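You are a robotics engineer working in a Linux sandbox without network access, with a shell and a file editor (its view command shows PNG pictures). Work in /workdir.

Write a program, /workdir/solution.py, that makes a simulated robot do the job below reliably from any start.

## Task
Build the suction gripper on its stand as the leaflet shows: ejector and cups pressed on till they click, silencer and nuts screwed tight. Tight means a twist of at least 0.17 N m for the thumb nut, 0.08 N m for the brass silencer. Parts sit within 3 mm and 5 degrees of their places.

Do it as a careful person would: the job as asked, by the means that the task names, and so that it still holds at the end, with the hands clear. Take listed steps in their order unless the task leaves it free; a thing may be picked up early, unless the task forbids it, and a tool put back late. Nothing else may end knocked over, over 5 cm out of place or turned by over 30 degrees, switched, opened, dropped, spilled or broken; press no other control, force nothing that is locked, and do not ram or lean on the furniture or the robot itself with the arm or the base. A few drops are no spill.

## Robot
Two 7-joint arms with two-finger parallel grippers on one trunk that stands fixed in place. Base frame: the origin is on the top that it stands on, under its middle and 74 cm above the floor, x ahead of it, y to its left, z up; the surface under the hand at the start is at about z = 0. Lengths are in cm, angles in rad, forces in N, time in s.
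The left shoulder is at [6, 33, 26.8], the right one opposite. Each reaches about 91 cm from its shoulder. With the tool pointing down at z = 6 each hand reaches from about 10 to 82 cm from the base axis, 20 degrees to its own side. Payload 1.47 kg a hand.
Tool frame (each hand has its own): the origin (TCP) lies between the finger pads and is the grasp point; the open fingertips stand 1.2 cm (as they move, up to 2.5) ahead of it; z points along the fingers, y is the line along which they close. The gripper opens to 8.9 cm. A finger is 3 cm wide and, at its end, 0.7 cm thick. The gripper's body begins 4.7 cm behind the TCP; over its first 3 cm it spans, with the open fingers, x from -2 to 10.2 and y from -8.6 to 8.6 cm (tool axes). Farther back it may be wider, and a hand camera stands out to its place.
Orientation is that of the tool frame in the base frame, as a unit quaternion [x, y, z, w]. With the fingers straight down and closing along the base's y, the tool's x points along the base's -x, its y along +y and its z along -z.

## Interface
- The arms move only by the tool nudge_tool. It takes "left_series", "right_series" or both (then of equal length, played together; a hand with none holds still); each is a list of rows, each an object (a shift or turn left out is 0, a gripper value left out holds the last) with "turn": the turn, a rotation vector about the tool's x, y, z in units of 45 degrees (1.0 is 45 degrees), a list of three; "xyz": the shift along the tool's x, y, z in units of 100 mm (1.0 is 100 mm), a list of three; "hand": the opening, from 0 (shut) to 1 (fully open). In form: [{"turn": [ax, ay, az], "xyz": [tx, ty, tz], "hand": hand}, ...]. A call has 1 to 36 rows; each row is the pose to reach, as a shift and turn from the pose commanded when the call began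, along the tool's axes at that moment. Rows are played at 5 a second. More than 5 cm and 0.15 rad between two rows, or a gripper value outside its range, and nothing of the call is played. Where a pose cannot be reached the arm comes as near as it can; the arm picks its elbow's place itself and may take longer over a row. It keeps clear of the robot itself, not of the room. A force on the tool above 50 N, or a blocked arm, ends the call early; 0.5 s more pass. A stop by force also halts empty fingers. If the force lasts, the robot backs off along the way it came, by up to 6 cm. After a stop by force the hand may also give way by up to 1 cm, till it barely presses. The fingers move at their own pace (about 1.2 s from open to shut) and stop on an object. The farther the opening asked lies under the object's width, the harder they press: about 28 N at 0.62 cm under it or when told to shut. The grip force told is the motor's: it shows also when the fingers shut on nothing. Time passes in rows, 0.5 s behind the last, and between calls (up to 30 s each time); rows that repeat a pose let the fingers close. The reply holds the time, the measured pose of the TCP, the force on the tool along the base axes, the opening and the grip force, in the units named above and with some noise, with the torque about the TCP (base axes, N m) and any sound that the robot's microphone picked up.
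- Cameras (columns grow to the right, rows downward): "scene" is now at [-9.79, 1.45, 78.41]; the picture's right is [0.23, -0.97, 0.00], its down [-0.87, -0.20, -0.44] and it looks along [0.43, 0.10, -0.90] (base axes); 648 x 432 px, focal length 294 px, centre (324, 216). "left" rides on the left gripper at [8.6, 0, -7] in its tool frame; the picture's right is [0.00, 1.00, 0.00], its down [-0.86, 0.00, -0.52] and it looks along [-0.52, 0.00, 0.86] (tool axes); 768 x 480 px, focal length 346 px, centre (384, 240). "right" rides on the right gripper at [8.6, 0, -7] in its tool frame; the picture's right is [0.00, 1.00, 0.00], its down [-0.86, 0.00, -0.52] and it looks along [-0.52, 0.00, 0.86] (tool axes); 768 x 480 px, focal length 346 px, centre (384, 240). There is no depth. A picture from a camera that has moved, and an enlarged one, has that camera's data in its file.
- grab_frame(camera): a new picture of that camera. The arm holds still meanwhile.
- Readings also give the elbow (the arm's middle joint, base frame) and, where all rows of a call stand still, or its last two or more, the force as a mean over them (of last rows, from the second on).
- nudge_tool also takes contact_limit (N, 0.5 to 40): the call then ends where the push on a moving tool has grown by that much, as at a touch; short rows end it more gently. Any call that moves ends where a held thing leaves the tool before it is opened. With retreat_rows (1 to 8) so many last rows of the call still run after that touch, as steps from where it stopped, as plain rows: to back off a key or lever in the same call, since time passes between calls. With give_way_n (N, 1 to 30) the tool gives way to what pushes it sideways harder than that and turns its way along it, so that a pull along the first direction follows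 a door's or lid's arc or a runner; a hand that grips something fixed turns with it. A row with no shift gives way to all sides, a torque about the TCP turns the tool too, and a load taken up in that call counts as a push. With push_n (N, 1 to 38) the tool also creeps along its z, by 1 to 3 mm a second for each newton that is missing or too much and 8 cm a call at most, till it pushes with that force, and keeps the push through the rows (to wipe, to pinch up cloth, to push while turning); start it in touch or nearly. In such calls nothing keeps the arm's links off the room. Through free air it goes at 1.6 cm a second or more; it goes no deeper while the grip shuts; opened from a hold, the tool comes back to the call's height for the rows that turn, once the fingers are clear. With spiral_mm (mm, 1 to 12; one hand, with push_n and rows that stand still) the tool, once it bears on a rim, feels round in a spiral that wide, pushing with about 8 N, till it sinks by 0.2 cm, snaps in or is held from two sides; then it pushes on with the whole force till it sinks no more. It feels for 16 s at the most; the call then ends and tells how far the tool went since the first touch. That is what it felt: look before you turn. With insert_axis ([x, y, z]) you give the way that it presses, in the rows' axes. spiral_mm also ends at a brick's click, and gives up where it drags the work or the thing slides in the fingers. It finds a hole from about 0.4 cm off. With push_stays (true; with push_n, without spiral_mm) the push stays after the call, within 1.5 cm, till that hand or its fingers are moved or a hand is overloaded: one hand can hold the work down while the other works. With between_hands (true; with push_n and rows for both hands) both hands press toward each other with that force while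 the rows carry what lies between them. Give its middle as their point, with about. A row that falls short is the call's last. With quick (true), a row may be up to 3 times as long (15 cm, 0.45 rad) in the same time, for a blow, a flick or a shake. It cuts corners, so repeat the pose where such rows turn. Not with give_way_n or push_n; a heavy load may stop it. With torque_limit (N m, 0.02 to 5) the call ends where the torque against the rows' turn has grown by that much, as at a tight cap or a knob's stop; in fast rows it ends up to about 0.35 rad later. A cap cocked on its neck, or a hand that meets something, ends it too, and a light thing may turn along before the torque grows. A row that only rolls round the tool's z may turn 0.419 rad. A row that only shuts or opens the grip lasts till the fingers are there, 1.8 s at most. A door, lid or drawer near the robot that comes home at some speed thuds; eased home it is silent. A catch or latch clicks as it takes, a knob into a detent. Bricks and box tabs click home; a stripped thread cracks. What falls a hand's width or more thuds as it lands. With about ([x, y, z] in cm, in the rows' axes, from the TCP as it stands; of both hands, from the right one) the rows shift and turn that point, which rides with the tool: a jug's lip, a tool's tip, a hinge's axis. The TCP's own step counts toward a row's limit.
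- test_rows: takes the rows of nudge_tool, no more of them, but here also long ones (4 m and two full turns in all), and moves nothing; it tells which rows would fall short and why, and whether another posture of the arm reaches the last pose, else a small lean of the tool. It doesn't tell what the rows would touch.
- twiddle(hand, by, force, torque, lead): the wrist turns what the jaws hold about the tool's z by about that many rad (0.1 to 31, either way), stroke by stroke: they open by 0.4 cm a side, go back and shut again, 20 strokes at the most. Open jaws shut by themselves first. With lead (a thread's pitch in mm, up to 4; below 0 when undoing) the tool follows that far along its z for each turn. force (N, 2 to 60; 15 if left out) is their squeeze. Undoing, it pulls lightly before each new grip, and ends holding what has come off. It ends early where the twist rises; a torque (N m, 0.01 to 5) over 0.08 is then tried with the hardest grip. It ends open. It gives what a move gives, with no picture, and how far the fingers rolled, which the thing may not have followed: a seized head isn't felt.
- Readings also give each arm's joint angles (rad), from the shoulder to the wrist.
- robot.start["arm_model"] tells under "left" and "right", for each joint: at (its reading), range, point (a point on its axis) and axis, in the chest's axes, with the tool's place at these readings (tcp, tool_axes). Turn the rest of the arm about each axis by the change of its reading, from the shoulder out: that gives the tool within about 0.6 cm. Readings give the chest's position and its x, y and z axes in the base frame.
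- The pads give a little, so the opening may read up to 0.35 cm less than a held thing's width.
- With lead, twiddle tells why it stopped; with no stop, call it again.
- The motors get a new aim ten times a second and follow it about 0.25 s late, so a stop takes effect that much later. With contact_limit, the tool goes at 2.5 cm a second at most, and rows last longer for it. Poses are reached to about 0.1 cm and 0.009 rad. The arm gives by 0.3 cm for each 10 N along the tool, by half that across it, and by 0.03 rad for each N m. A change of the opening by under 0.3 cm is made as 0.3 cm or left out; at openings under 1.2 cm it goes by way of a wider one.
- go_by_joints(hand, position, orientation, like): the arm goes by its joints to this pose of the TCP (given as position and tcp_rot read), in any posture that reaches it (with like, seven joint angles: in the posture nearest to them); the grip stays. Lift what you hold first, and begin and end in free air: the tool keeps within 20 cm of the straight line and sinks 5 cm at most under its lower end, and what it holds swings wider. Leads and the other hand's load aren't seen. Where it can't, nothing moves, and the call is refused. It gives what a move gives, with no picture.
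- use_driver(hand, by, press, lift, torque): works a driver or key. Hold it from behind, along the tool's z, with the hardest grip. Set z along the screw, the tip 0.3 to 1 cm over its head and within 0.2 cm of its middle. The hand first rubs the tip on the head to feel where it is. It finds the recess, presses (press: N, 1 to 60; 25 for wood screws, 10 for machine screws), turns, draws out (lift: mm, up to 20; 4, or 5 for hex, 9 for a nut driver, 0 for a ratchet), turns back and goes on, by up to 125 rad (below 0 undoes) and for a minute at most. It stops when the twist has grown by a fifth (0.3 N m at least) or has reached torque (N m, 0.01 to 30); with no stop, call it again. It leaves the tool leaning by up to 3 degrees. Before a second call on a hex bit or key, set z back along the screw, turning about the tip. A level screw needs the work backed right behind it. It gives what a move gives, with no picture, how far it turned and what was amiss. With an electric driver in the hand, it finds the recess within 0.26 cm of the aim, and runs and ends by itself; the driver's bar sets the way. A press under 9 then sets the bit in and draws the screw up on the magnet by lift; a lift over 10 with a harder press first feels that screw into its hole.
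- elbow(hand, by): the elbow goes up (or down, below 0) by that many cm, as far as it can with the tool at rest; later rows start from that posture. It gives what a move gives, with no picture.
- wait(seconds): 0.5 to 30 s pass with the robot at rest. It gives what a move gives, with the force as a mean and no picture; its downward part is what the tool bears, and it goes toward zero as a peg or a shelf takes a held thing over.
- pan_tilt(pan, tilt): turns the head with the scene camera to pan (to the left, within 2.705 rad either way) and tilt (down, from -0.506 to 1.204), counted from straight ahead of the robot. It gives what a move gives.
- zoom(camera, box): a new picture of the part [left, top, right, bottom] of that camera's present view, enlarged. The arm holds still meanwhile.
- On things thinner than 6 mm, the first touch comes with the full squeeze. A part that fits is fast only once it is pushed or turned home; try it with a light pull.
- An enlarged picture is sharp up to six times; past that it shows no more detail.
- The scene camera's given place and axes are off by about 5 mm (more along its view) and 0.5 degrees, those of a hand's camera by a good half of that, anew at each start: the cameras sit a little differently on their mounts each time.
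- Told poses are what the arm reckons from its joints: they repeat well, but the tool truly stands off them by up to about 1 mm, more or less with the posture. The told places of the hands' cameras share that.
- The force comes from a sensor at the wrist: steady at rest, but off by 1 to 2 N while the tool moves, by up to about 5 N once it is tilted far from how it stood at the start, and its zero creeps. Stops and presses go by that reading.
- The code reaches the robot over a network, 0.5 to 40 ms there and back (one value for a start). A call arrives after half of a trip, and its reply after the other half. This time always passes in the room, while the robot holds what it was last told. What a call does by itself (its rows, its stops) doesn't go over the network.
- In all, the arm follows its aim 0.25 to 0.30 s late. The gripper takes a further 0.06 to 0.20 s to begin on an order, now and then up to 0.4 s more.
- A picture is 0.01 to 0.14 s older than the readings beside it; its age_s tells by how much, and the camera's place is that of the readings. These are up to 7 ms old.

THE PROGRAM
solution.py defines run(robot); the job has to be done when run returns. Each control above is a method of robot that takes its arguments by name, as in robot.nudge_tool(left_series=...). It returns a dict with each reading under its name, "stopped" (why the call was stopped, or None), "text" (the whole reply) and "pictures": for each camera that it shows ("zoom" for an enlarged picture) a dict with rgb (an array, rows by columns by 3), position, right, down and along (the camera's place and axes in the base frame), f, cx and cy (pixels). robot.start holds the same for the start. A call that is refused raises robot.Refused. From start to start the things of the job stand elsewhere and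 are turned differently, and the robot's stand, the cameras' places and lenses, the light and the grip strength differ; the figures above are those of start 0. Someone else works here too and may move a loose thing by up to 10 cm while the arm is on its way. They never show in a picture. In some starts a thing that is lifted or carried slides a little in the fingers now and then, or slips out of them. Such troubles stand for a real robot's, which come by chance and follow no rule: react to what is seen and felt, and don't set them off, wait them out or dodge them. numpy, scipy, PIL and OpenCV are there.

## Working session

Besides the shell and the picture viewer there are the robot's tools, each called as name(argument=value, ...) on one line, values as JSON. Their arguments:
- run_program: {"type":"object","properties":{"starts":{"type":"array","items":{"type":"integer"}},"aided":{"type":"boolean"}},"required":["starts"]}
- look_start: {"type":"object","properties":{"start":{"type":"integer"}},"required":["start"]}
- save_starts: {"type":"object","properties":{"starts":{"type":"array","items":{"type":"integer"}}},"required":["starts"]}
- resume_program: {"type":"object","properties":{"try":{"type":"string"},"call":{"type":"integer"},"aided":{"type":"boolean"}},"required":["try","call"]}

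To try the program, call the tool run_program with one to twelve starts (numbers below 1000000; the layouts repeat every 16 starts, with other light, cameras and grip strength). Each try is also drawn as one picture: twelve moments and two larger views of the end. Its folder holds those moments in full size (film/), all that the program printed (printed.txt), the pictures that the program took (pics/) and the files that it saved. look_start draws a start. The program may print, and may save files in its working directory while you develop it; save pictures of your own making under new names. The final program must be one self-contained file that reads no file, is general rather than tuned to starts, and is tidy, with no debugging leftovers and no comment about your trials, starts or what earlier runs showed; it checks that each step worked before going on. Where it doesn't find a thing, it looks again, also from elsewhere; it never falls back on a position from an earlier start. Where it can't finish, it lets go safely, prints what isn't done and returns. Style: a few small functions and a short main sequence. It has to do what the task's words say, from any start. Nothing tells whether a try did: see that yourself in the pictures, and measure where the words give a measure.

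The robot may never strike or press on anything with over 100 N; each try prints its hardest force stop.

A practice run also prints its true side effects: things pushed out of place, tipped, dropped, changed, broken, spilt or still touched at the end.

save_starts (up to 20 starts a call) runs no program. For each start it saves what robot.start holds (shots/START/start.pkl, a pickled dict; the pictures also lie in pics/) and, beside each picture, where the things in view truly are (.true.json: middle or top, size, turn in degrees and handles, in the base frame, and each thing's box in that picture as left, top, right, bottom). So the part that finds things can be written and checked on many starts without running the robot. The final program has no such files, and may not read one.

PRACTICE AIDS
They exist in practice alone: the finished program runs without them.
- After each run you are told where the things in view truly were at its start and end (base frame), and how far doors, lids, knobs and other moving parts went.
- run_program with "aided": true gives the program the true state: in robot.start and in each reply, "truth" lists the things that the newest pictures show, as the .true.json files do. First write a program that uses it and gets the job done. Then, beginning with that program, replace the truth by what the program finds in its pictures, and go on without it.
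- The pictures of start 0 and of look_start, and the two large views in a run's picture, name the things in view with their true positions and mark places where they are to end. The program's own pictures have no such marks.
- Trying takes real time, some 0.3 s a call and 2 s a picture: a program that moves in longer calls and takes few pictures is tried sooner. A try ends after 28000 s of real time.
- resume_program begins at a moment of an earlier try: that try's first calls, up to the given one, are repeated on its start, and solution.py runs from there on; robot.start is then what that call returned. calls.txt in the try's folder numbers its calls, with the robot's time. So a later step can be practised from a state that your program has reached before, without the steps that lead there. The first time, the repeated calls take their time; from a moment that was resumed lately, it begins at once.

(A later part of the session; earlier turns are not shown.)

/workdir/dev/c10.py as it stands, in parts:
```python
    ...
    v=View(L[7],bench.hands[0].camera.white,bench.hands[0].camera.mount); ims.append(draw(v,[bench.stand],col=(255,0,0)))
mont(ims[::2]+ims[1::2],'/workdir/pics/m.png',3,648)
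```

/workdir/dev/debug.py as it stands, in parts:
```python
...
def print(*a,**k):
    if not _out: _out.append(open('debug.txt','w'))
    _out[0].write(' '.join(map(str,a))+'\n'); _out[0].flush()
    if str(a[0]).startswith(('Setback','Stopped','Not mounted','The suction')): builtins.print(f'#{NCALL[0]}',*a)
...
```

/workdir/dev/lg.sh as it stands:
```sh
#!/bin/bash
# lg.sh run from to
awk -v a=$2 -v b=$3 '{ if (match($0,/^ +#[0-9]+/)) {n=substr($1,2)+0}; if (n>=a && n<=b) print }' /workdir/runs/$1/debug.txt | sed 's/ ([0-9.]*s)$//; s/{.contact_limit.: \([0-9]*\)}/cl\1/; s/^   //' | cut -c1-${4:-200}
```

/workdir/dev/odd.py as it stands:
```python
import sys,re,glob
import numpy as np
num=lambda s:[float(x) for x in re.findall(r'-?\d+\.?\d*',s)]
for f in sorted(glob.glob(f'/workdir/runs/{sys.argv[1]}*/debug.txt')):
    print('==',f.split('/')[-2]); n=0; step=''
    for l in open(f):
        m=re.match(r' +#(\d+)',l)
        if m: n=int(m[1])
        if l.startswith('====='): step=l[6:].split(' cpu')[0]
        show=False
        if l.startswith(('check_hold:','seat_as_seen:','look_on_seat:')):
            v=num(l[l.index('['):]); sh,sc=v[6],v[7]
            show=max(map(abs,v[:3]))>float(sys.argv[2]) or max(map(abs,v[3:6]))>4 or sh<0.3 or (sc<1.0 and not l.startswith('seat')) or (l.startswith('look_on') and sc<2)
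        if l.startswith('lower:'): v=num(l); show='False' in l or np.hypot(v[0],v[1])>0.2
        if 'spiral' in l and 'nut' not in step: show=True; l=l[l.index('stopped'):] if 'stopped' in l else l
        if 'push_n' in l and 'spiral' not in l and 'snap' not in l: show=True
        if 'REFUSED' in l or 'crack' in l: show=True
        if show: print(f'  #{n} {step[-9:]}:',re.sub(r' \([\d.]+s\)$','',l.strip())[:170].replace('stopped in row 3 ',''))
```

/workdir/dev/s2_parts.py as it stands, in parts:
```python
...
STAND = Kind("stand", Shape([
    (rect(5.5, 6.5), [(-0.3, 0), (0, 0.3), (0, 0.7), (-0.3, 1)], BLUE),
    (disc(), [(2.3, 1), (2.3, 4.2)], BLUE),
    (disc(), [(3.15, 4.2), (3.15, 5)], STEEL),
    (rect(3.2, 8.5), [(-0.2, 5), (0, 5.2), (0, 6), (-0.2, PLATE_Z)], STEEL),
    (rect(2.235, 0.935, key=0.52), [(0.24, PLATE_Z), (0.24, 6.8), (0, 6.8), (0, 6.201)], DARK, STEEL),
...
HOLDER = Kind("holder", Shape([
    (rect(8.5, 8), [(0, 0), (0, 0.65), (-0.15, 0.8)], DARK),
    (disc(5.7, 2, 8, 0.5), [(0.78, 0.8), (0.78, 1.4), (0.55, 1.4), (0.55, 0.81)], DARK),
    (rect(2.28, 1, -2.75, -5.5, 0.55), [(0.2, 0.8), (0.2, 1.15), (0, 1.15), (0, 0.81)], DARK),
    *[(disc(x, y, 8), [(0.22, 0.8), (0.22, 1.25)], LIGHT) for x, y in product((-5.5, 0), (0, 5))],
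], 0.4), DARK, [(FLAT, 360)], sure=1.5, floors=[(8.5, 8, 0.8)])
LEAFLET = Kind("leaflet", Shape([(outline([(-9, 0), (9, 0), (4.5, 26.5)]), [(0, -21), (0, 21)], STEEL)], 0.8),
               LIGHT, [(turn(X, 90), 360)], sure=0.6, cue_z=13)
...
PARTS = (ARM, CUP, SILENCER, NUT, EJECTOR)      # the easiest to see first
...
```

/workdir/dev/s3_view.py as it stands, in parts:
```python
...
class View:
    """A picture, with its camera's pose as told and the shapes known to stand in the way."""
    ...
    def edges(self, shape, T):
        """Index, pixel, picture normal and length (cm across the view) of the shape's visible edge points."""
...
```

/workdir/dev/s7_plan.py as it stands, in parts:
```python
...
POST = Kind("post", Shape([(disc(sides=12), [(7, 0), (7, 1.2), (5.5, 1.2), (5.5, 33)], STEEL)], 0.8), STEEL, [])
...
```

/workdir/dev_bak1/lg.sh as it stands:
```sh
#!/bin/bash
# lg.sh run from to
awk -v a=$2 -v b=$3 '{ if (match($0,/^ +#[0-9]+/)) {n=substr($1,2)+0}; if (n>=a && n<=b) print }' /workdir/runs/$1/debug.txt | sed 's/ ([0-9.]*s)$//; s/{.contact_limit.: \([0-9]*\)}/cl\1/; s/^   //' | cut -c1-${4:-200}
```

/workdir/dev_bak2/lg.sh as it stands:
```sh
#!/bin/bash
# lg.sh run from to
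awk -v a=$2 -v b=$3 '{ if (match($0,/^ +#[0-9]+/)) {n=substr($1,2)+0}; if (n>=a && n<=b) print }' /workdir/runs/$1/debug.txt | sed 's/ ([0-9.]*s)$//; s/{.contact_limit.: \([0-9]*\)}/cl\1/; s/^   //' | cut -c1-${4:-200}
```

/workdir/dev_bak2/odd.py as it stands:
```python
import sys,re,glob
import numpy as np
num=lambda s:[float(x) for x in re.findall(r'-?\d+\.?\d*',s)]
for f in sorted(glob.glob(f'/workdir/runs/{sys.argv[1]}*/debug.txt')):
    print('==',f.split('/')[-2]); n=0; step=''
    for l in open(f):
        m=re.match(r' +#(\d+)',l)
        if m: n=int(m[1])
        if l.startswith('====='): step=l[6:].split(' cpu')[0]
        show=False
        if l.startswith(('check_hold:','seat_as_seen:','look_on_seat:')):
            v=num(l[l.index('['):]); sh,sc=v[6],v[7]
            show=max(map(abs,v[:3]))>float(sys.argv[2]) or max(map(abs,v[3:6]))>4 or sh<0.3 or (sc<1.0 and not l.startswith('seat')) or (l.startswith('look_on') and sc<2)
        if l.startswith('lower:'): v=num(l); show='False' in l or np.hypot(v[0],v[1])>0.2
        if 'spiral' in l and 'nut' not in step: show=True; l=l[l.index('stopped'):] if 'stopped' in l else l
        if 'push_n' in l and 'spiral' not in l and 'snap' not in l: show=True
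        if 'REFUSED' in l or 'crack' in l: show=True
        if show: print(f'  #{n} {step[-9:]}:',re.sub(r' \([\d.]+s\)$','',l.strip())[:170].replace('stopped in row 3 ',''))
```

```bash
cd /workdir/dev; cat > ff.py <<'EOF'
# ff.py run pic : draws the fits on that picture
from lib import *
run,pics=sys.argv[1],[int(a) for a in sys.argv[2].split()]
L=pickle.load(open(f'/workdir/runs/{run}/log.pkl','rb')); F=pickle.load(open(f'/workdir/runs/{run}/fits.pkl','rb'))
K={k.name:k for k in (*PARTS,STAND,HOLDER,LEAFLET,POST)}
ims=[]
for n in pics:
    p=L[n]; 
    for f in F['fits']:
        if f['pic']==n:
            v=View(p,F['white'][p['hand']],f['mount'])
            im=np.ascontiguousarray(np.clip(v.rgb*200,0,255).astype(np.uint8))
            for T,col in ((f['T'],(0,255,0)),(f['res'][0],(255,255,0))):
                for u,w in v.edges(K[f['kind']].shape,inv(v.camera)@T)[1]: cv2.circle(im,(int(round(u)),int(round(w))),1,col,-1)
            ims.append(im); print(n,f['kind'],f['res'][1:])
    ims.append(np.ascontiguousarray(p['rgb']))
h=480; ims=[cv2.resize(i,(768,480)) for i in ims]
while len(ims)%2: ims.append(0*ims[0])
out=np.vstack([np.hstack(ims[i:i+2]) for i in range(0,len(ims),2)])
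cv2.imwrite('/workdir/pics/m.png',out[...,::-1])
EOF
OMP_NUM_THREADS=1 python3 ff.py 022_start53 "45 44"; ./lg.sh 022_start53 195 207 220
```

```text
45 suction cup (np.float64(0.46291104122186727), np.float64(1.9323952616697564))
45 cup arm (np.float64(0.4277709472067381), np.float64(2.1287161858952652))
#195 864s nudge l cl4 p[39.96, 11.37, 14.84] F[0.0, 0.3, -0.2] gap 2.12/28.0 stopped in row 7 (left hand): TOUCH 
lower: True off [-0.03  0.05  0.35]
#196 867s nudge l {'push_n': 25} p[39.97, 11.42, 14.48] F[-11.1, 8.4, 23.6] gap 2.16/27.3  heard: snap
#197 869s nudge l  p[39.97, 11.43, 14.48] F[0.4, -0.1, -0.3] gap 3.46/0.0  
#198 871s nudge l  p[39.98, 11.32, 18.42] F[0.2, -0.1, -0.5] gap 3.46/0.1  
look_on_seat: [ 0.02 -0.01 -0.03] [-0.2 -0.2  0. ] share 0.64 score 7.9 pic 43
===== mount suction cup cpu 107s
#200 875s go_by l  p[35.96, 45.99, 60.09] F[0.5, -0.2, -0.2] gap 3.46/0.0  
#201 879s go_by r  p[29.58, -4.84, 17.96] F[0.1, 0.4, 0.0] gap 2.84/0.0  
#202 882s nudge r cl8 p[29.6, -4.87, 10.86] F[0.1, 0.5, -0.1] gap 5.26/0.1  
find: suction cup 7.2 [29.6 -4.8  1.1] t0
look_at: True [29.62 -4.84 -0.  ] yaw -0.4 tilt 0.5 pic 44
#204 885s nudge r  p[29.53, -4.9, 8.76] F[0.0, 0.4, -0.1] gap 3.24/0.2  
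#205 888s nudge r cl5 p[29.68, -4.89, 3.84] F[0.2, 0.3, -0.1] gap 3.24/0.2  
#206 890s nudge r  p[29.7, -4.88, 3.87] F[0.7, 0.6, 0.6] gap 1.48/27.6  
#207 893s nudge r  p[29.65, -4.81, 19.33] F[0.0, 0.4, -0.2] gap 1.48/27.8  
```

View /workdir/pics/m.png

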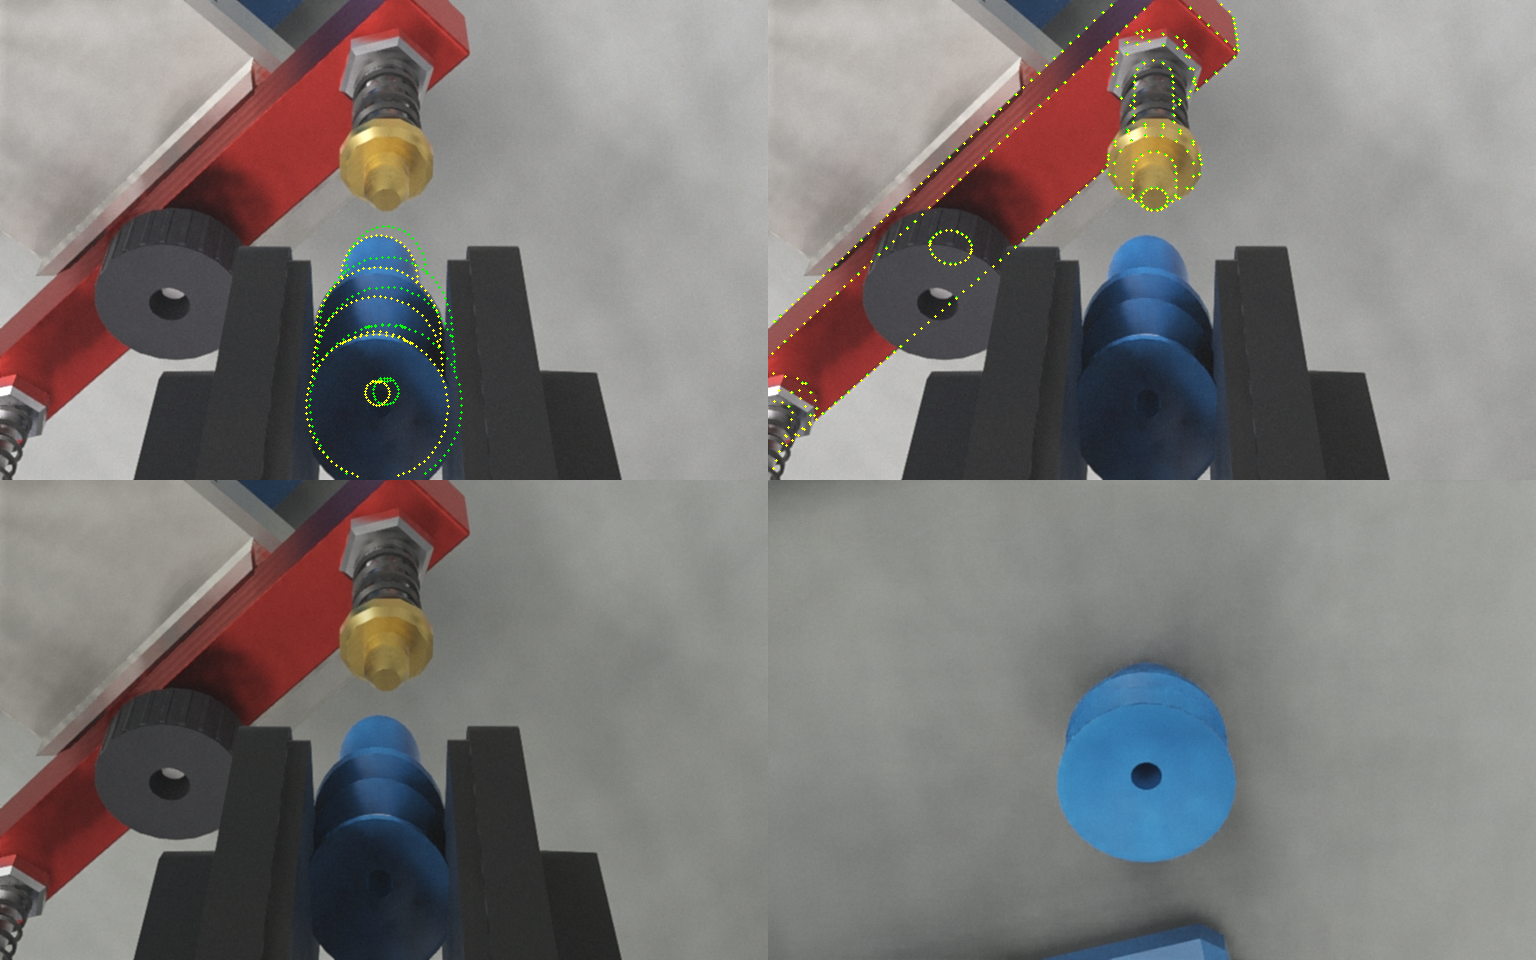

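```bash
cd /workdir/dev; OMP_NUM_THREADS=1 python3 ff.py 022_start53 "56 42"; python3 odd.py 022 0.3
```

```text
56 suction cup (np.float64(0.6091504439766301), np.float64(2.3990743519870756))
56 cup arm (np.float64(0.4164477508718126), np.float64(1.871922386646486))
42 suction cup (np.float64(0.5236714062434855), np.float64(1.7937600068864705))
42 cup arm (np.float64(0.4287663265797851), np.float64(1.0198050704857888))
== 022_start51
== 022_start52
== 022_start53
  #124 t cup arm: (left hand): it sank and bears again, or is held from two sides the left tool went since the first touch: [0.0, 0.11, -2.45]
  #209 ction cup: check_hold: suction cup [-0.56 -0.09  0.59] [-0.2  1.6 -0.1] share 0.46 score 1.9 pic 45
  #216 ction cup: #216 913s nudge r {'push_n': 25} p[29.62, 11.33, 14.88] F[-2.6, -5.3, 23.1] gap 1.48/28.3
  #217 ction cup: #217 916s nudge r {'push_n': 38} p[30.03, 11.94, 13.47] F[1.8, 1.2, 33.0] gap 1.44/27.2
== 022_start54
  #227 ction cup: check_hold: suction cup [-0.68  0.04  0.56] [0.1 2.2 0.1] share 0.40 score 1.4 pic 44
  #234 ction cup: #234 928s nudge l {'push_n': 25} p[39.77, -0.95, 14.7] F[-5.3, 5.9, 24.9] gap 1.47/28.0
  #235 ction cup: #235 930s nudge l {'push_n': 38} p[40.09, -1.48, 12.29] F[0.3, -3.3, 27.4] gap 2.07/27.7
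== 022_start57
  #58 t ejector: check_hold: ejector [-0.09  0.03  0.41] [ 0.1  0.5 -0.1] share 0.57 score 5.5 pic 18
  #121 t cup arm: check_hold: cup arm [0.01 0.04 0.61] [-0.1 -0.3 -0.2] share 0.40 score 1.9 pic 29
== 022_start60
  #65 t ejector: (left hand): it sank and bears again, or is held from two sides the left tool went since the first touch: [-0.06, 0.01, -0.22]
  #80  silencer: REFUSED go_by_joints left [36. 46. 60.] [-1.77 -0.08  1.22  0.87  0.1   2.3   1.08] it found no way there; nothing moved
== 022_start62
  #61 t ejector: (left hand): it sank and bears again, or is held from two sides the left tool went since the first touch: [-0.05, 0.08, 0.02]
== 022_start63
  #58 t ejector: check_hold: ejector [-0.07  0.09  0.38] [0.1 2.3 0.6] share 0.52 score 4.6 pic 18
  #184 thumb nut: lower: True off [ 0.15 -0.2   0.55]
```

View /workdir/pics/m.png

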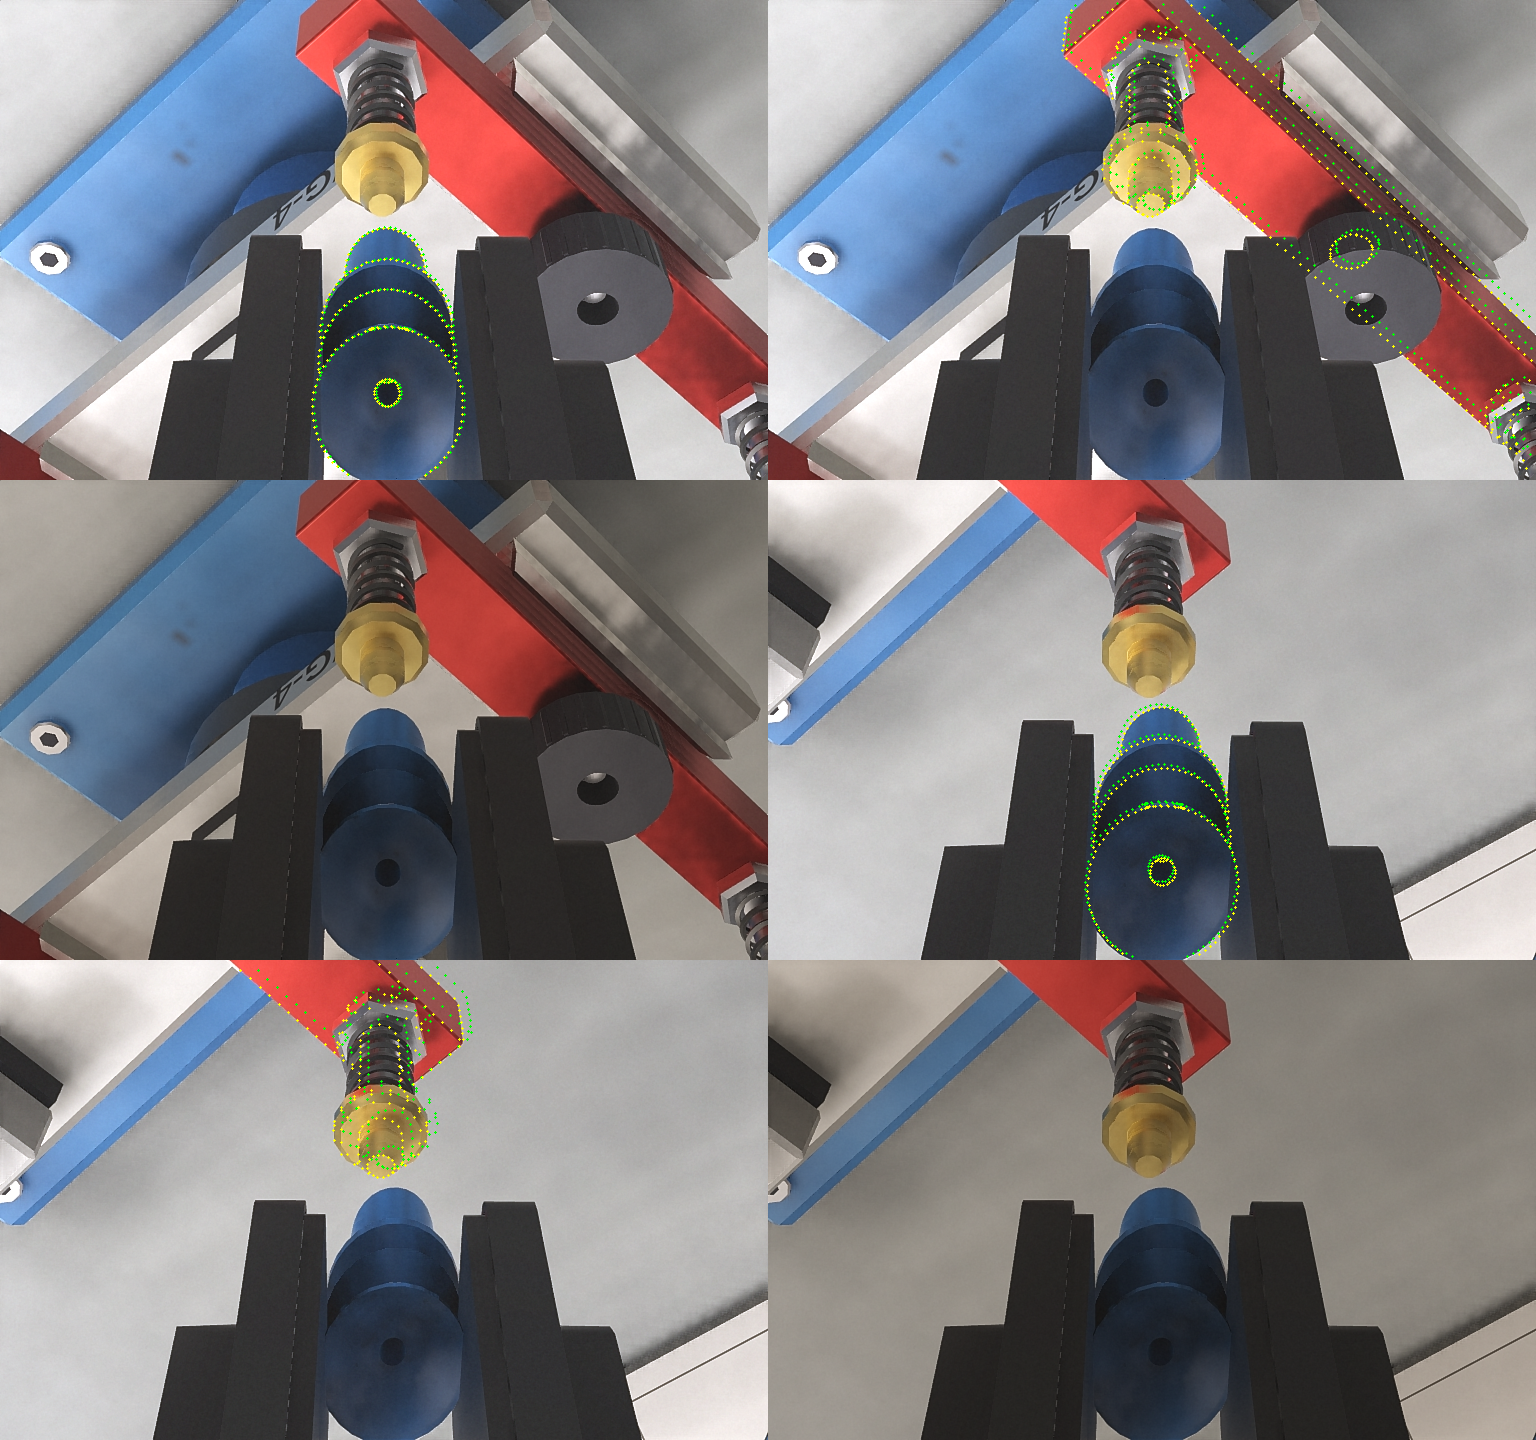

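```bash
cd /workdir/dev; grep -h -B3 "^check_hold:" ../runs/02[012]*/debug.txt | grep "^check_hold" | python3 -c "
import sys,re
import numpy as np
from collections import defaultdict
D=defaultdict(list)
for l in sys.stdin:
    k=l[12:l.index('[')].strip(); v=[float(x) for x in re.findall(r'-?\d+\.?\d*',l[l.index('['):])]
    D[k].append(v[:8])
np.set_printoptions(precision=2,suppress=True,linewidth=170)
for k,v in D.items():
    v=np.array(v); big=(np.abs(v[:,:3]).max(1)>0.2)|(np.abs(v[:,3:6]).max(1)>3)
    print(k,len(v),'mean',v[~big].mean(0),'std',v[~big].std(0))
    for r in v[big]: print('    ',r)
"; ./lg.sh 022_start54 222 240 200
```

```text
ejector 40 mean [-0.    0.    0.01 -0.05  0.03 -0.02  0.63  7.27] std [0.07 0.05 0.06 0.2  0.44 0.36 0.04 1.8 ]
     [-0.48  0.06  0.53  1.6   0.8  -1.    0.35  4.7 ]
     [-0.33 -0.06  0.58 -1.7   3.7   0.9   0.44  3.7 ]
     [ 0.27 -0.05  0.92  0.5   1.5  -0.7   0.57  8.3 ]
     [-0.29 -0.01  0.52 -1.3  -1.6   1.4   0.27  2.7 ]
     [-0.14  0.11  0.09 -1.3  -3.3   0.2   0.45  3.9 ]
     [-0.04 -0.21 -0.04 -0.1  -0.1   0.1   0.56  5.2 ]
     [-0.09  0.03  0.41  0.1   0.5  -0.1   0.57  5.5 ]
     [ 0.19  0.04 -0.15  2.4   3.8  -1.2   0.48  6.6 ]
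     [-0.07  0.09  0.38  0.1   2.3   0.6   0.52  4.6 ]
silencer 34 mean [ 0.   -0.01 -0.    0.05  0.02 -0.09  0.65  5.78] std [0.07 0.06 0.03 0.2  0.56 0.42 0.09 2.08]
     [ 0.05 -0.1  -0.07 -0.3  -3.1  -0.3   0.65  7.4 ]
cup arm 37 mean [ 0.01 -0.    0.02  0.11 -0.07  0.05  0.4   1.64] std [0.07 0.06 0.03 0.21 0.33 0.39 0.03 0.29]
     [-0.1   0.11  0.41  0.    0.3   0.1   0.4   1.7 ]
     [-0.06 -0.14  0.59 -0.2   1.5   0.8   0.33  1.5 ]
     [  0.46  -0.04   0.58   0.1  -10.1    0.1    0.36   2.1 ]
     [ 0.5   0.01 -0.08 -0.1   0.1  -0.6   0.45  2.2 ]
     [ 0.01  0.04  0.61 -0.1  -0.3  -0.2   0.4   1.9 ]
thumb nut 45 mean [-0.01 -0.02  0.    0.01  0.03  0.    0.66  6.78] std [0.03 0.06 0.03 0.15 0.29 0.06 0.06 1.08]
     [-0.11 -0.27  0.01 -0.2  -0.2  -0.    0.76  6.9 ]
suction cup 71 mean [-0.03 -0.    0.01  0.   -0.02 -0.    0.55  4.03] std [0.06 0.06 0.03 0.35 0.6  0.11 0.05 1.59]
     [-0.12 -0.04  0.01 -0.3   3.4   0.1   0.52  1.3 ]
     [-0.03 -0.24  0.01  0.2  -0.2  -0.1   0.4   1.1 ]
     [-0.05 -0.27  0.01  0.3   0.3   0.    0.53  4.5 ]
     [-0.56 -0.09  0.59 -0.2   1.6  -0.1   0.46  1.9 ]
     [-0.68  0.04  0.56  0.1   2.2   0.1   0.4   1.4 ]
#222 903s nudge l  p[26.08, 17.28, 8.84] F[0.5, -0.1, 0.2] gap 3.8/0.0  
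#223 906s nudge l cl5 p[26.06, 17.25, 3.78] F[0.3, 0.0, 0.0] gap 3.8/0.0  
#224 907s nudge l  p[26.06, 17.24, 3.79] F[0.5, -0.1, 0.2] gap 1.47/27.8  
#225 910s nudge l  p[26.1, 17.22, 19.31] F[0.2, -0.2, -0.2] gap 1.47/27.9  
#226 913s go_by l  p[40.01, -1.53, 19.31] F[0.1, 0.0, -0.1] gap 1.47/27.6  
#227 916s nudge l cl8 p[39.98, -1.59, 16.59] F[0.1, -0.1, 0.2] gap 1.47/27.5  
check_hold: suction cup [-0.68  0.04  0.56] [0.1 2.2 0.1] share 0.40 score 1.4 pic 44
seat_as_seen: [ 0.03  0.17 -0.  ] [-0.   0.  -0.5] share 0.50 score 1.6 pic 44
#229 919s nudge l  p[39.65, -0.71, 15.86] F[0.3, -0.2, 0.0] gap 1.47/28.1  
#230 920s nudge l  p[39.51, -0.72, 15.77] F[0.0, -0.2, 0.2] gap 1.47/27.7  
#231 921s nudge l  p[39.66, -0.72, 15.86] F[0.0, 0.1, -0.1] gap 1.47/27.5  
#232 922s nudge l  p[39.54, -0.72, 15.76] F[0.3, 0.1, -0.1] gap 1.47/27.7  
#233 925s nudge l cl4 p[39.56, -0.71, 14.76] F[0.4, 0.2, 0.8] gap 1.47/28.0 stopped in row 13 (left hand): TOUCH 
lower: True off [-0.01  0.01 -0.16]
#234 928s nudge l {'push_n': 25} p[39.77, -0.95, 14.7] F[-5.3, 5.9, 24.9] gap 1.47/28.0  
#235 930s nudge l {'push_n': 38} p[40.09, -1.48, 12.29] F[0.3, -3.3, 27.4] gap 2.07/27.7  
#236 931s nudge l  p[40.1, -1.48, 12.26] F[0.7, -3.4, 27.1] gap 2.07/27.6  
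#237 934s nudge l cl3 p[40.09, -1.51, 12.41] F[-0.4, 0.5, 3.2] gap 2.07/27.8 stopped in row 12 (left hand): TOUCH 
#238 936s nudge l  p[40.08, -1.52, 12.22] F[0.4, -0.1, -0.1] gap 3.36/0.1  
#239 938s nudge l  p[39.84, -1.22, 17.26] F[0.4, 0.0, -0.1] gap 3.36/0.0  
look_on_seat: [ 0.06 -0.04  0.09] [-0.1  0.  -0. ] share 0.62 score 8.1 pic 45
===== mount suction cup cpu 81s
```

```bash
cd /workdir/dev; ./lg.sh 022_start62 70 215 170 | grep -v "nudge . *p\[" | head -120
```

```text
#72 176s nudge l cl5 p[35.57, 8.92, 2.71] F[-0.1, -0.2, 0.1] gap 3.4/0.1  
Setback: the fingers missed the silencer.
#77 187s go_by l  p[36.01, 45.92, 60.08] F[0.2, 0.4, -0.2] gap 3.48/0.1  
find: holder 7.8 [ 36.6 -26.7   0.7] t0
find: cup arm 5.3 [38.6 18.5  2.6] t0; 5.1 [33.8 23.7  2.6] t0
find: suction cup 7.7 [ 41.1 -22.8   1.9] t0; 6.2 [27.8  7.   1.1] t0; 6.1 [ 49.3 -22.3   1.1] t0; 5.7 [23.6 -7.4  1.1] t0; -0.0 [38.8  1.1  2.1] t88
find: silencer 5.3 [33.  12.8  0.8] t90
find: thumb nut 9.2 [50.7  4.3  0.7] t0; 6.6 [22.7 -2.4  0.7] t0; 1.9 [57.7 18.5  1.2] t90
#84 220s go_by l  p[34.2, 13.84, 17.98] F[0.3, -0.1, 0.1] gap 3.48/0.1  
#85 225s nudge l cl8 p[34.21, 13.87, 9.87] F[0.3, -0.3, 0.0] gap 4.88/0.0  
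find: silencer 9.8 [32.7 12.7  0.8] t90
look_at: True [33.8  13.57  0.8 ] yaw -48.9 tilt 90.1 pic 28
#88 230s nudge l cl5 p[34.03, 13.71, 2.88] F[0.1, 0.1, 0.0] gap 2.68/0.0  
Setback: the silencer slipped out of the fingers.
#93 240s go_by l  p[35.99, 46.0, 60.08] F[0.2, 0.3, 0.1] gap 3.0/0.2  
find: holder 7.9 [ 36.6 -26.8   0.7] t0
find: cup arm 5.2 [38.6 18.5  2.6] t1; 5.1 [33.7 23.6  2.6] t0
find: suction cup 7.8 [ 41.1 -22.8   1.9] t0; 6.1 [ 49.3 -22.3   1.1] t0; 6.0 [27.7  7.   1.1] t0; 5.9 [23.6 -7.4  1.1] t0; -0.0 [38.8  1.1  2.1] t88
find: silencer 4.2 [33.4 15.9  0.8] t90
find: thumb nut 9.2 [50.6  4.3  0.7] t0; 6.7 [22.7 -2.4  0.7] t0; 1.8 [57.6 18.   1.2] t90
#100 273s go_by l  p[33.43, 15.19, 17.93] F[0.6, -0.1, 0.0] gap 3.0/0.1  
#101 277s nudge l cl8 p[33.33, 15.14, 9.79] F[0.6, -0.2, -0.1] gap 5.8/0.0  
find: silencer 5.2 [33.2 15.8  0.8] t90
look_at: True [34.59 15.99  0.81] yaw -81.2 tilt 90.3 pic 35
#104 282s nudge l cl5 p[33.38, 15.05, 2.66] F[0.6, -0.3, -0.1] gap 3.8/0.0  
#107 289s go_by l  p[15.16, 8.32, 18.16] F[0.8, -0.1, -0.4] gap 2.8/27.6  
#108 295s nudge l cl8 p[15.2, 8.27, 5.63] F[0.6, 0.0, -0.5] gap 2.8/27.9  
#109 299s nudge l cl3 p[15.17, 8.25, 2.66] F[0.8, -0.3, -0.5] gap 2.8/27.7 stopped in row 18 (left hand): TOUCH 
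#112 311s go_by l  p[16.62, 9.18, 17.9] F[0.6, -0.3, -0.1] gap 4.0/0.1  
#113 315s nudge l cl8 p[16.66, 9.3, 9.75] F[0.7, -0.5, -0.1] gap 4.88/0.0  
find: silencer 8.4 [15.   9.   0.8] t90
look_at: True [16.4   9.26  0.8 ] yaw -81.0 tilt 89.8 pic 36
#116 320s nudge l cl5 p[16.71, 9.31, 2.85] F[0.7, -0.4, -0.3] gap 3.48/0.0  
#119 327s go_by l  p[34.08, 1.62, 31.19] F[2.4, -1.1, 0.5] gap 1.84/27.7  
check_hold: silencer [ 0.02 -0.04 -0.02] [-0.2 -0.2 -0.1] share 0.76 score 8.3 pic 37
#122 334s go_by r  p[34.01, -10.17, 40.15] F[-0.1, -1.2, 0.8] gap 6.4/0.1  
#126 340s nudge r cl5 p[33.92, -3.12, 33.12] F[-0.2, -1.1, 0.5] gap 3.2/0.1  
#130 349s go_by l  p[36.03, 46.05, 60.03] F[1.1, -0.3, 0.0] gap 3.08/0.2  
#131 351s go_by r  p[36.37, -4.99, 19.96] F[-0.1, -0.1, 0.3] gap 1.6/28.1  
#132 354s nudge r cl8 p[36.27, -4.91, 14.77] F[0.1, -0.2, 0.2] gap 1.6/28.0  
check_hold: silencer [ 0.02 -0.05  0.01] [ 0.  -0.1  0.1] share 0.60 score 3.7 pic 39
seat_as_seen: [ 0.01 -0.03 -0.  ] [-0.   0.  -0.4] share 0.49 score 4.6 pic 39
#135 358s nudge r cl4 p[36.32, -4.98, 13.02] F[-0.4, -0.5, 0.3] gap 1.6/27.7 stopped in row 7 (right hand): TOUCH 
lower: True off [-0.01 -0.03  0.31]
#136 427s twidd r {'by': 31, 'torque': 0.12, 'lead': 1.0} p[36.28, -5.01, 12.82] F[0.2, 0.1, -0.1] gap 2.44/0.0 the twist at the wrist rose to the torque asked for finger
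look_on_seat: [0.01 0.02 0.01] [0.1 0.1 0.2] share 0.51 score 5.6 pic 40
===== mount cup arm cpu 132s
#139 433s go_by r  p[35.97, -45.99, 60.03] F[0.1, 0.0, -0.1] gap 2.44/0.0  
#140 438s go_by l  p[38.63, 18.51, 17.9] F[0.5, -0.2, -0.4] gap 3.08/0.0  
#141 442s nudge l cl8 p[38.67, 18.43, 10.18] F[0.4, -0.2, -0.1] gap 4.6/0.1  
find: cup arm 3.4 [38.7 18.5  2.6] t0; 3.0 [33.9 23.6  2.6] t1; -1.4 [34.9 18.3  2.6] t1
look_at: True [38.72 18.44  0.03] yaw 6.1 tilt 0.3 pic 41
#144 447s nudge l cl5 p[38.67, 18.45, 3.13] F[0.6, -0.2, -0.4] gap 3.2/0.0  
#147 454s go_by l  p[34.89, 1.38, 18.68] F[0.3, -0.4, -0.4] gap 0.0/22.6 stopped (left hand): the held thing left the tool 
Setback: the cup arm slipped out of the fingers.
#149 460s go_by l  p[36.01, 45.95, 59.99] F[0.6, 0.0, -0.4] gap 3.0/0.0  
find: holder 7.9 [ 36.6 -26.7   0.7] t0
find: cup arm 5.0 [33.8 23.6  2.6] t0; 1.3 [39.1 -2.1  3.6] t1
find: suction cup 7.7 [ 41.1 -22.8   1.9] t0; 6.1 [ 49.3 -22.3   1.1] t0; 6.1 [27.7  7.   1.1] t0; 5.8 [23.6 -7.4  1.1] t0; 0.0 [30.5  0.3  2.1] t88
find: thumb nut 9.2 [50.7  4.3  0.7] t0; 5.4 [22.6 -2.5  0.7] t0; 2.5 [57.3 18.   1.2] t90
#156 479s go_by l  p[34.97, -5.95, 24.0] F[0.7, -0.1, -0.6] gap 3.0/0.0  
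#157 480s nudge l cl8 p[34.99, -5.86, 24.0] F[0.7, -0.3, -0.2] gap 8.84/0.1  
#159 482s go_by l  p[33.97, -4.89, 27.96] F[0.9, -0.4, -0.7] gap 8.84/0.0  
#160 484s nudge l cl8 p[33.97, -4.91, 28.07] F[0.7, -0.3, -0.5] gap 8.84/0.1  
#162 486s go_by l  p[34.99, -3.88, 24.01] F[0.7, -0.3, -0.1] gap 8.84/0.0  
#163 487s nudge l cl8 p[34.98, -3.97, 24.0] F[0.5, 0.0, -0.5] gap 8.84/0.1  
#165 493s go_by l  p[30.94, -4.93, 34.03] F[0.5, -0.3, -0.5] gap 8.84/0.0  
#166 495s nudge l cl8 p[30.94, -4.92, 34.02] F[0.6, -0.3, -0.5] gap 8.84/0.1  
find: cup arm 4.7 [35.5 -2.2  8.7] t0; -0.8 [36.2 -0.5  1.8] t92
#168 506s go_by l  p[36.02, 46.03, 59.97] F[0.6, -0.4, -0.4] gap 8.84/0.2  
#169 510s go_by r  p[40.0, -2.08, 17.96] F[-0.1, 0.2, -0.1] gap 2.44/0.0  
#170 512s nudge r cl8 p[39.99, -2.11, 16.13] F[-0.1, -0.1, -0.1] gap 4.56/0.1  
find: cup arm 2.6 [35.4 -2.1  8.8] t0; -0.1 [28.6 -1.1  7. ] t92; -0.8 [28.3 -3.5  6.9] t92
look_at: True [35.49 -2.06  6.2 ] yaw 1.4 tilt 0.2 pic 52
#173 517s nudge r cl5 p[40.03, -1.95, 9.13] F[0.0, -0.3, -0.2] gap 3.16/0.1  
#176 525s go_by r  p[19.49, 9.12, 18.43] F[0.5, -0.3, -1.3] gap 1.6/27.8  
#177 531s nudge r cl8 p[19.59, 9.13, 5.99] F[0.0, -0.3, -1.0] gap 1.6/27.8  
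#178 535s nudge r cl3 p[19.55, 9.12, 2.93] F[0.5, -0.1, 0.0] gap 1.6/27.9 stopped in row 18 (right hand): TOUCH 
#181 544s go_by r  p[35.98, -45.96, 60.07] F[0.0, 0.3, -0.4] gap 2.84/0.1  
#182 547s go_by l  p[16.51, 9.01, 16.71] F[0.7, -0.4, -0.1] gap 8.84/0.0  
#183 551s nudge l cl8 p[16.58, 9.08, 10.1] F[0.7, -0.4, -0.3] gap 4.56/0.1  
find: cup arm 3.1 [15.   8.9  2.6] t0
look_at: True [14.98  8.92  0.01] yaw 1.5 tilt 0.2 pic 53
#186 557s nudge l cl5 p[16.44, 8.95, 3.11] F[0.9, -0.3, -0.3] gap 3.16/0.1  
Setback: the cup arm slipped out of the fingers.
#191 568s go_by l  p[36.01, 45.98, 60.04] F[1.0, -0.4, -0.6] gap 3.0/0.1  
find: holder 7.8 [ 36.6 -26.7   0.7] t0
find: cup arm 4.8 [33.7 23.7  2.6] t0; 4.7 [14.7 11.6  0.7] t93; 0.3 [ 7.5 14.8  0.8] t92
find: suction cup 7.9 [ 41.1 -22.8   1.9] t0; 6.3 [ 49.3 -22.3   1.1] t0; 6.1 [27.7  7.   1.1] t0; 5.9 [23.6 -7.4  1.1] t0; 0.0 [30.7  0.3  2.1] t88
find: thumb nut 9.2 [50.7  4.3  0.7] t1; 5.1 [22.6 -2.5  0.7] t0; 2.2 [57.3 18.4  1.2] t90
#198 595s go_by l  p[33.65, 23.6, 17.98] F[0.4, -0.5, -0.3] gap 3.0/0.0  
#199 599s nudge l cl8 p[33.77, 23.67, 10.11] F[0.7, -0.7, -0.3] gap 4.6/0.0  
find: cup arm 3.3 [33.8 23.5  2.6] t0
look_at: True [33.84 23.55  0.02] yaw 2.3 tilt 0.2 pic 60
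#202 605s nudge l cl5 p[33.92, 23.56, 3.08] F[0.5, -0.4, -0.2] gap 3.2/0.1  
#205 612s go_by l  p[35.09, 1.65, 18.6] F[0.8, -0.6, -1.5] gap 1.6/28.0  
#206 616s nudge l cl8 p[35.07, 1.36, 13.26] F[0.8, -0.3, -1.2] gap 1.6/28.0  
check_hold: cup arm [ 0.05 -0.05 -0.05] [-0.  -0.1  0.1] share 0.39 score 1.6 pic 61
seat_as_seen: [-0.03 -0.1   0.01] [ 0.   0.  -0.1] share 0.47 score 2.7 pic 61
#210 625s nudge l cl4 p[35.14, 1.44, 9.28] F[0.2, -0.2, -0.2] gap 1.6/27.6 stopped in row 25 (left hand): TOUCH 
lower: True off [0.04 0.01 0.07]
look_on_seat: [0.08 0.04 0.  ] [0.1 0.4 0.1] share 0.45 score 2.8 pic 62
===== mount cup arm cpu 186s
#215 635s go_by l  p[17.38, 10.13, 18.04] F[0.4, -0.6, 0.0] gap 2.84/0.0  
```

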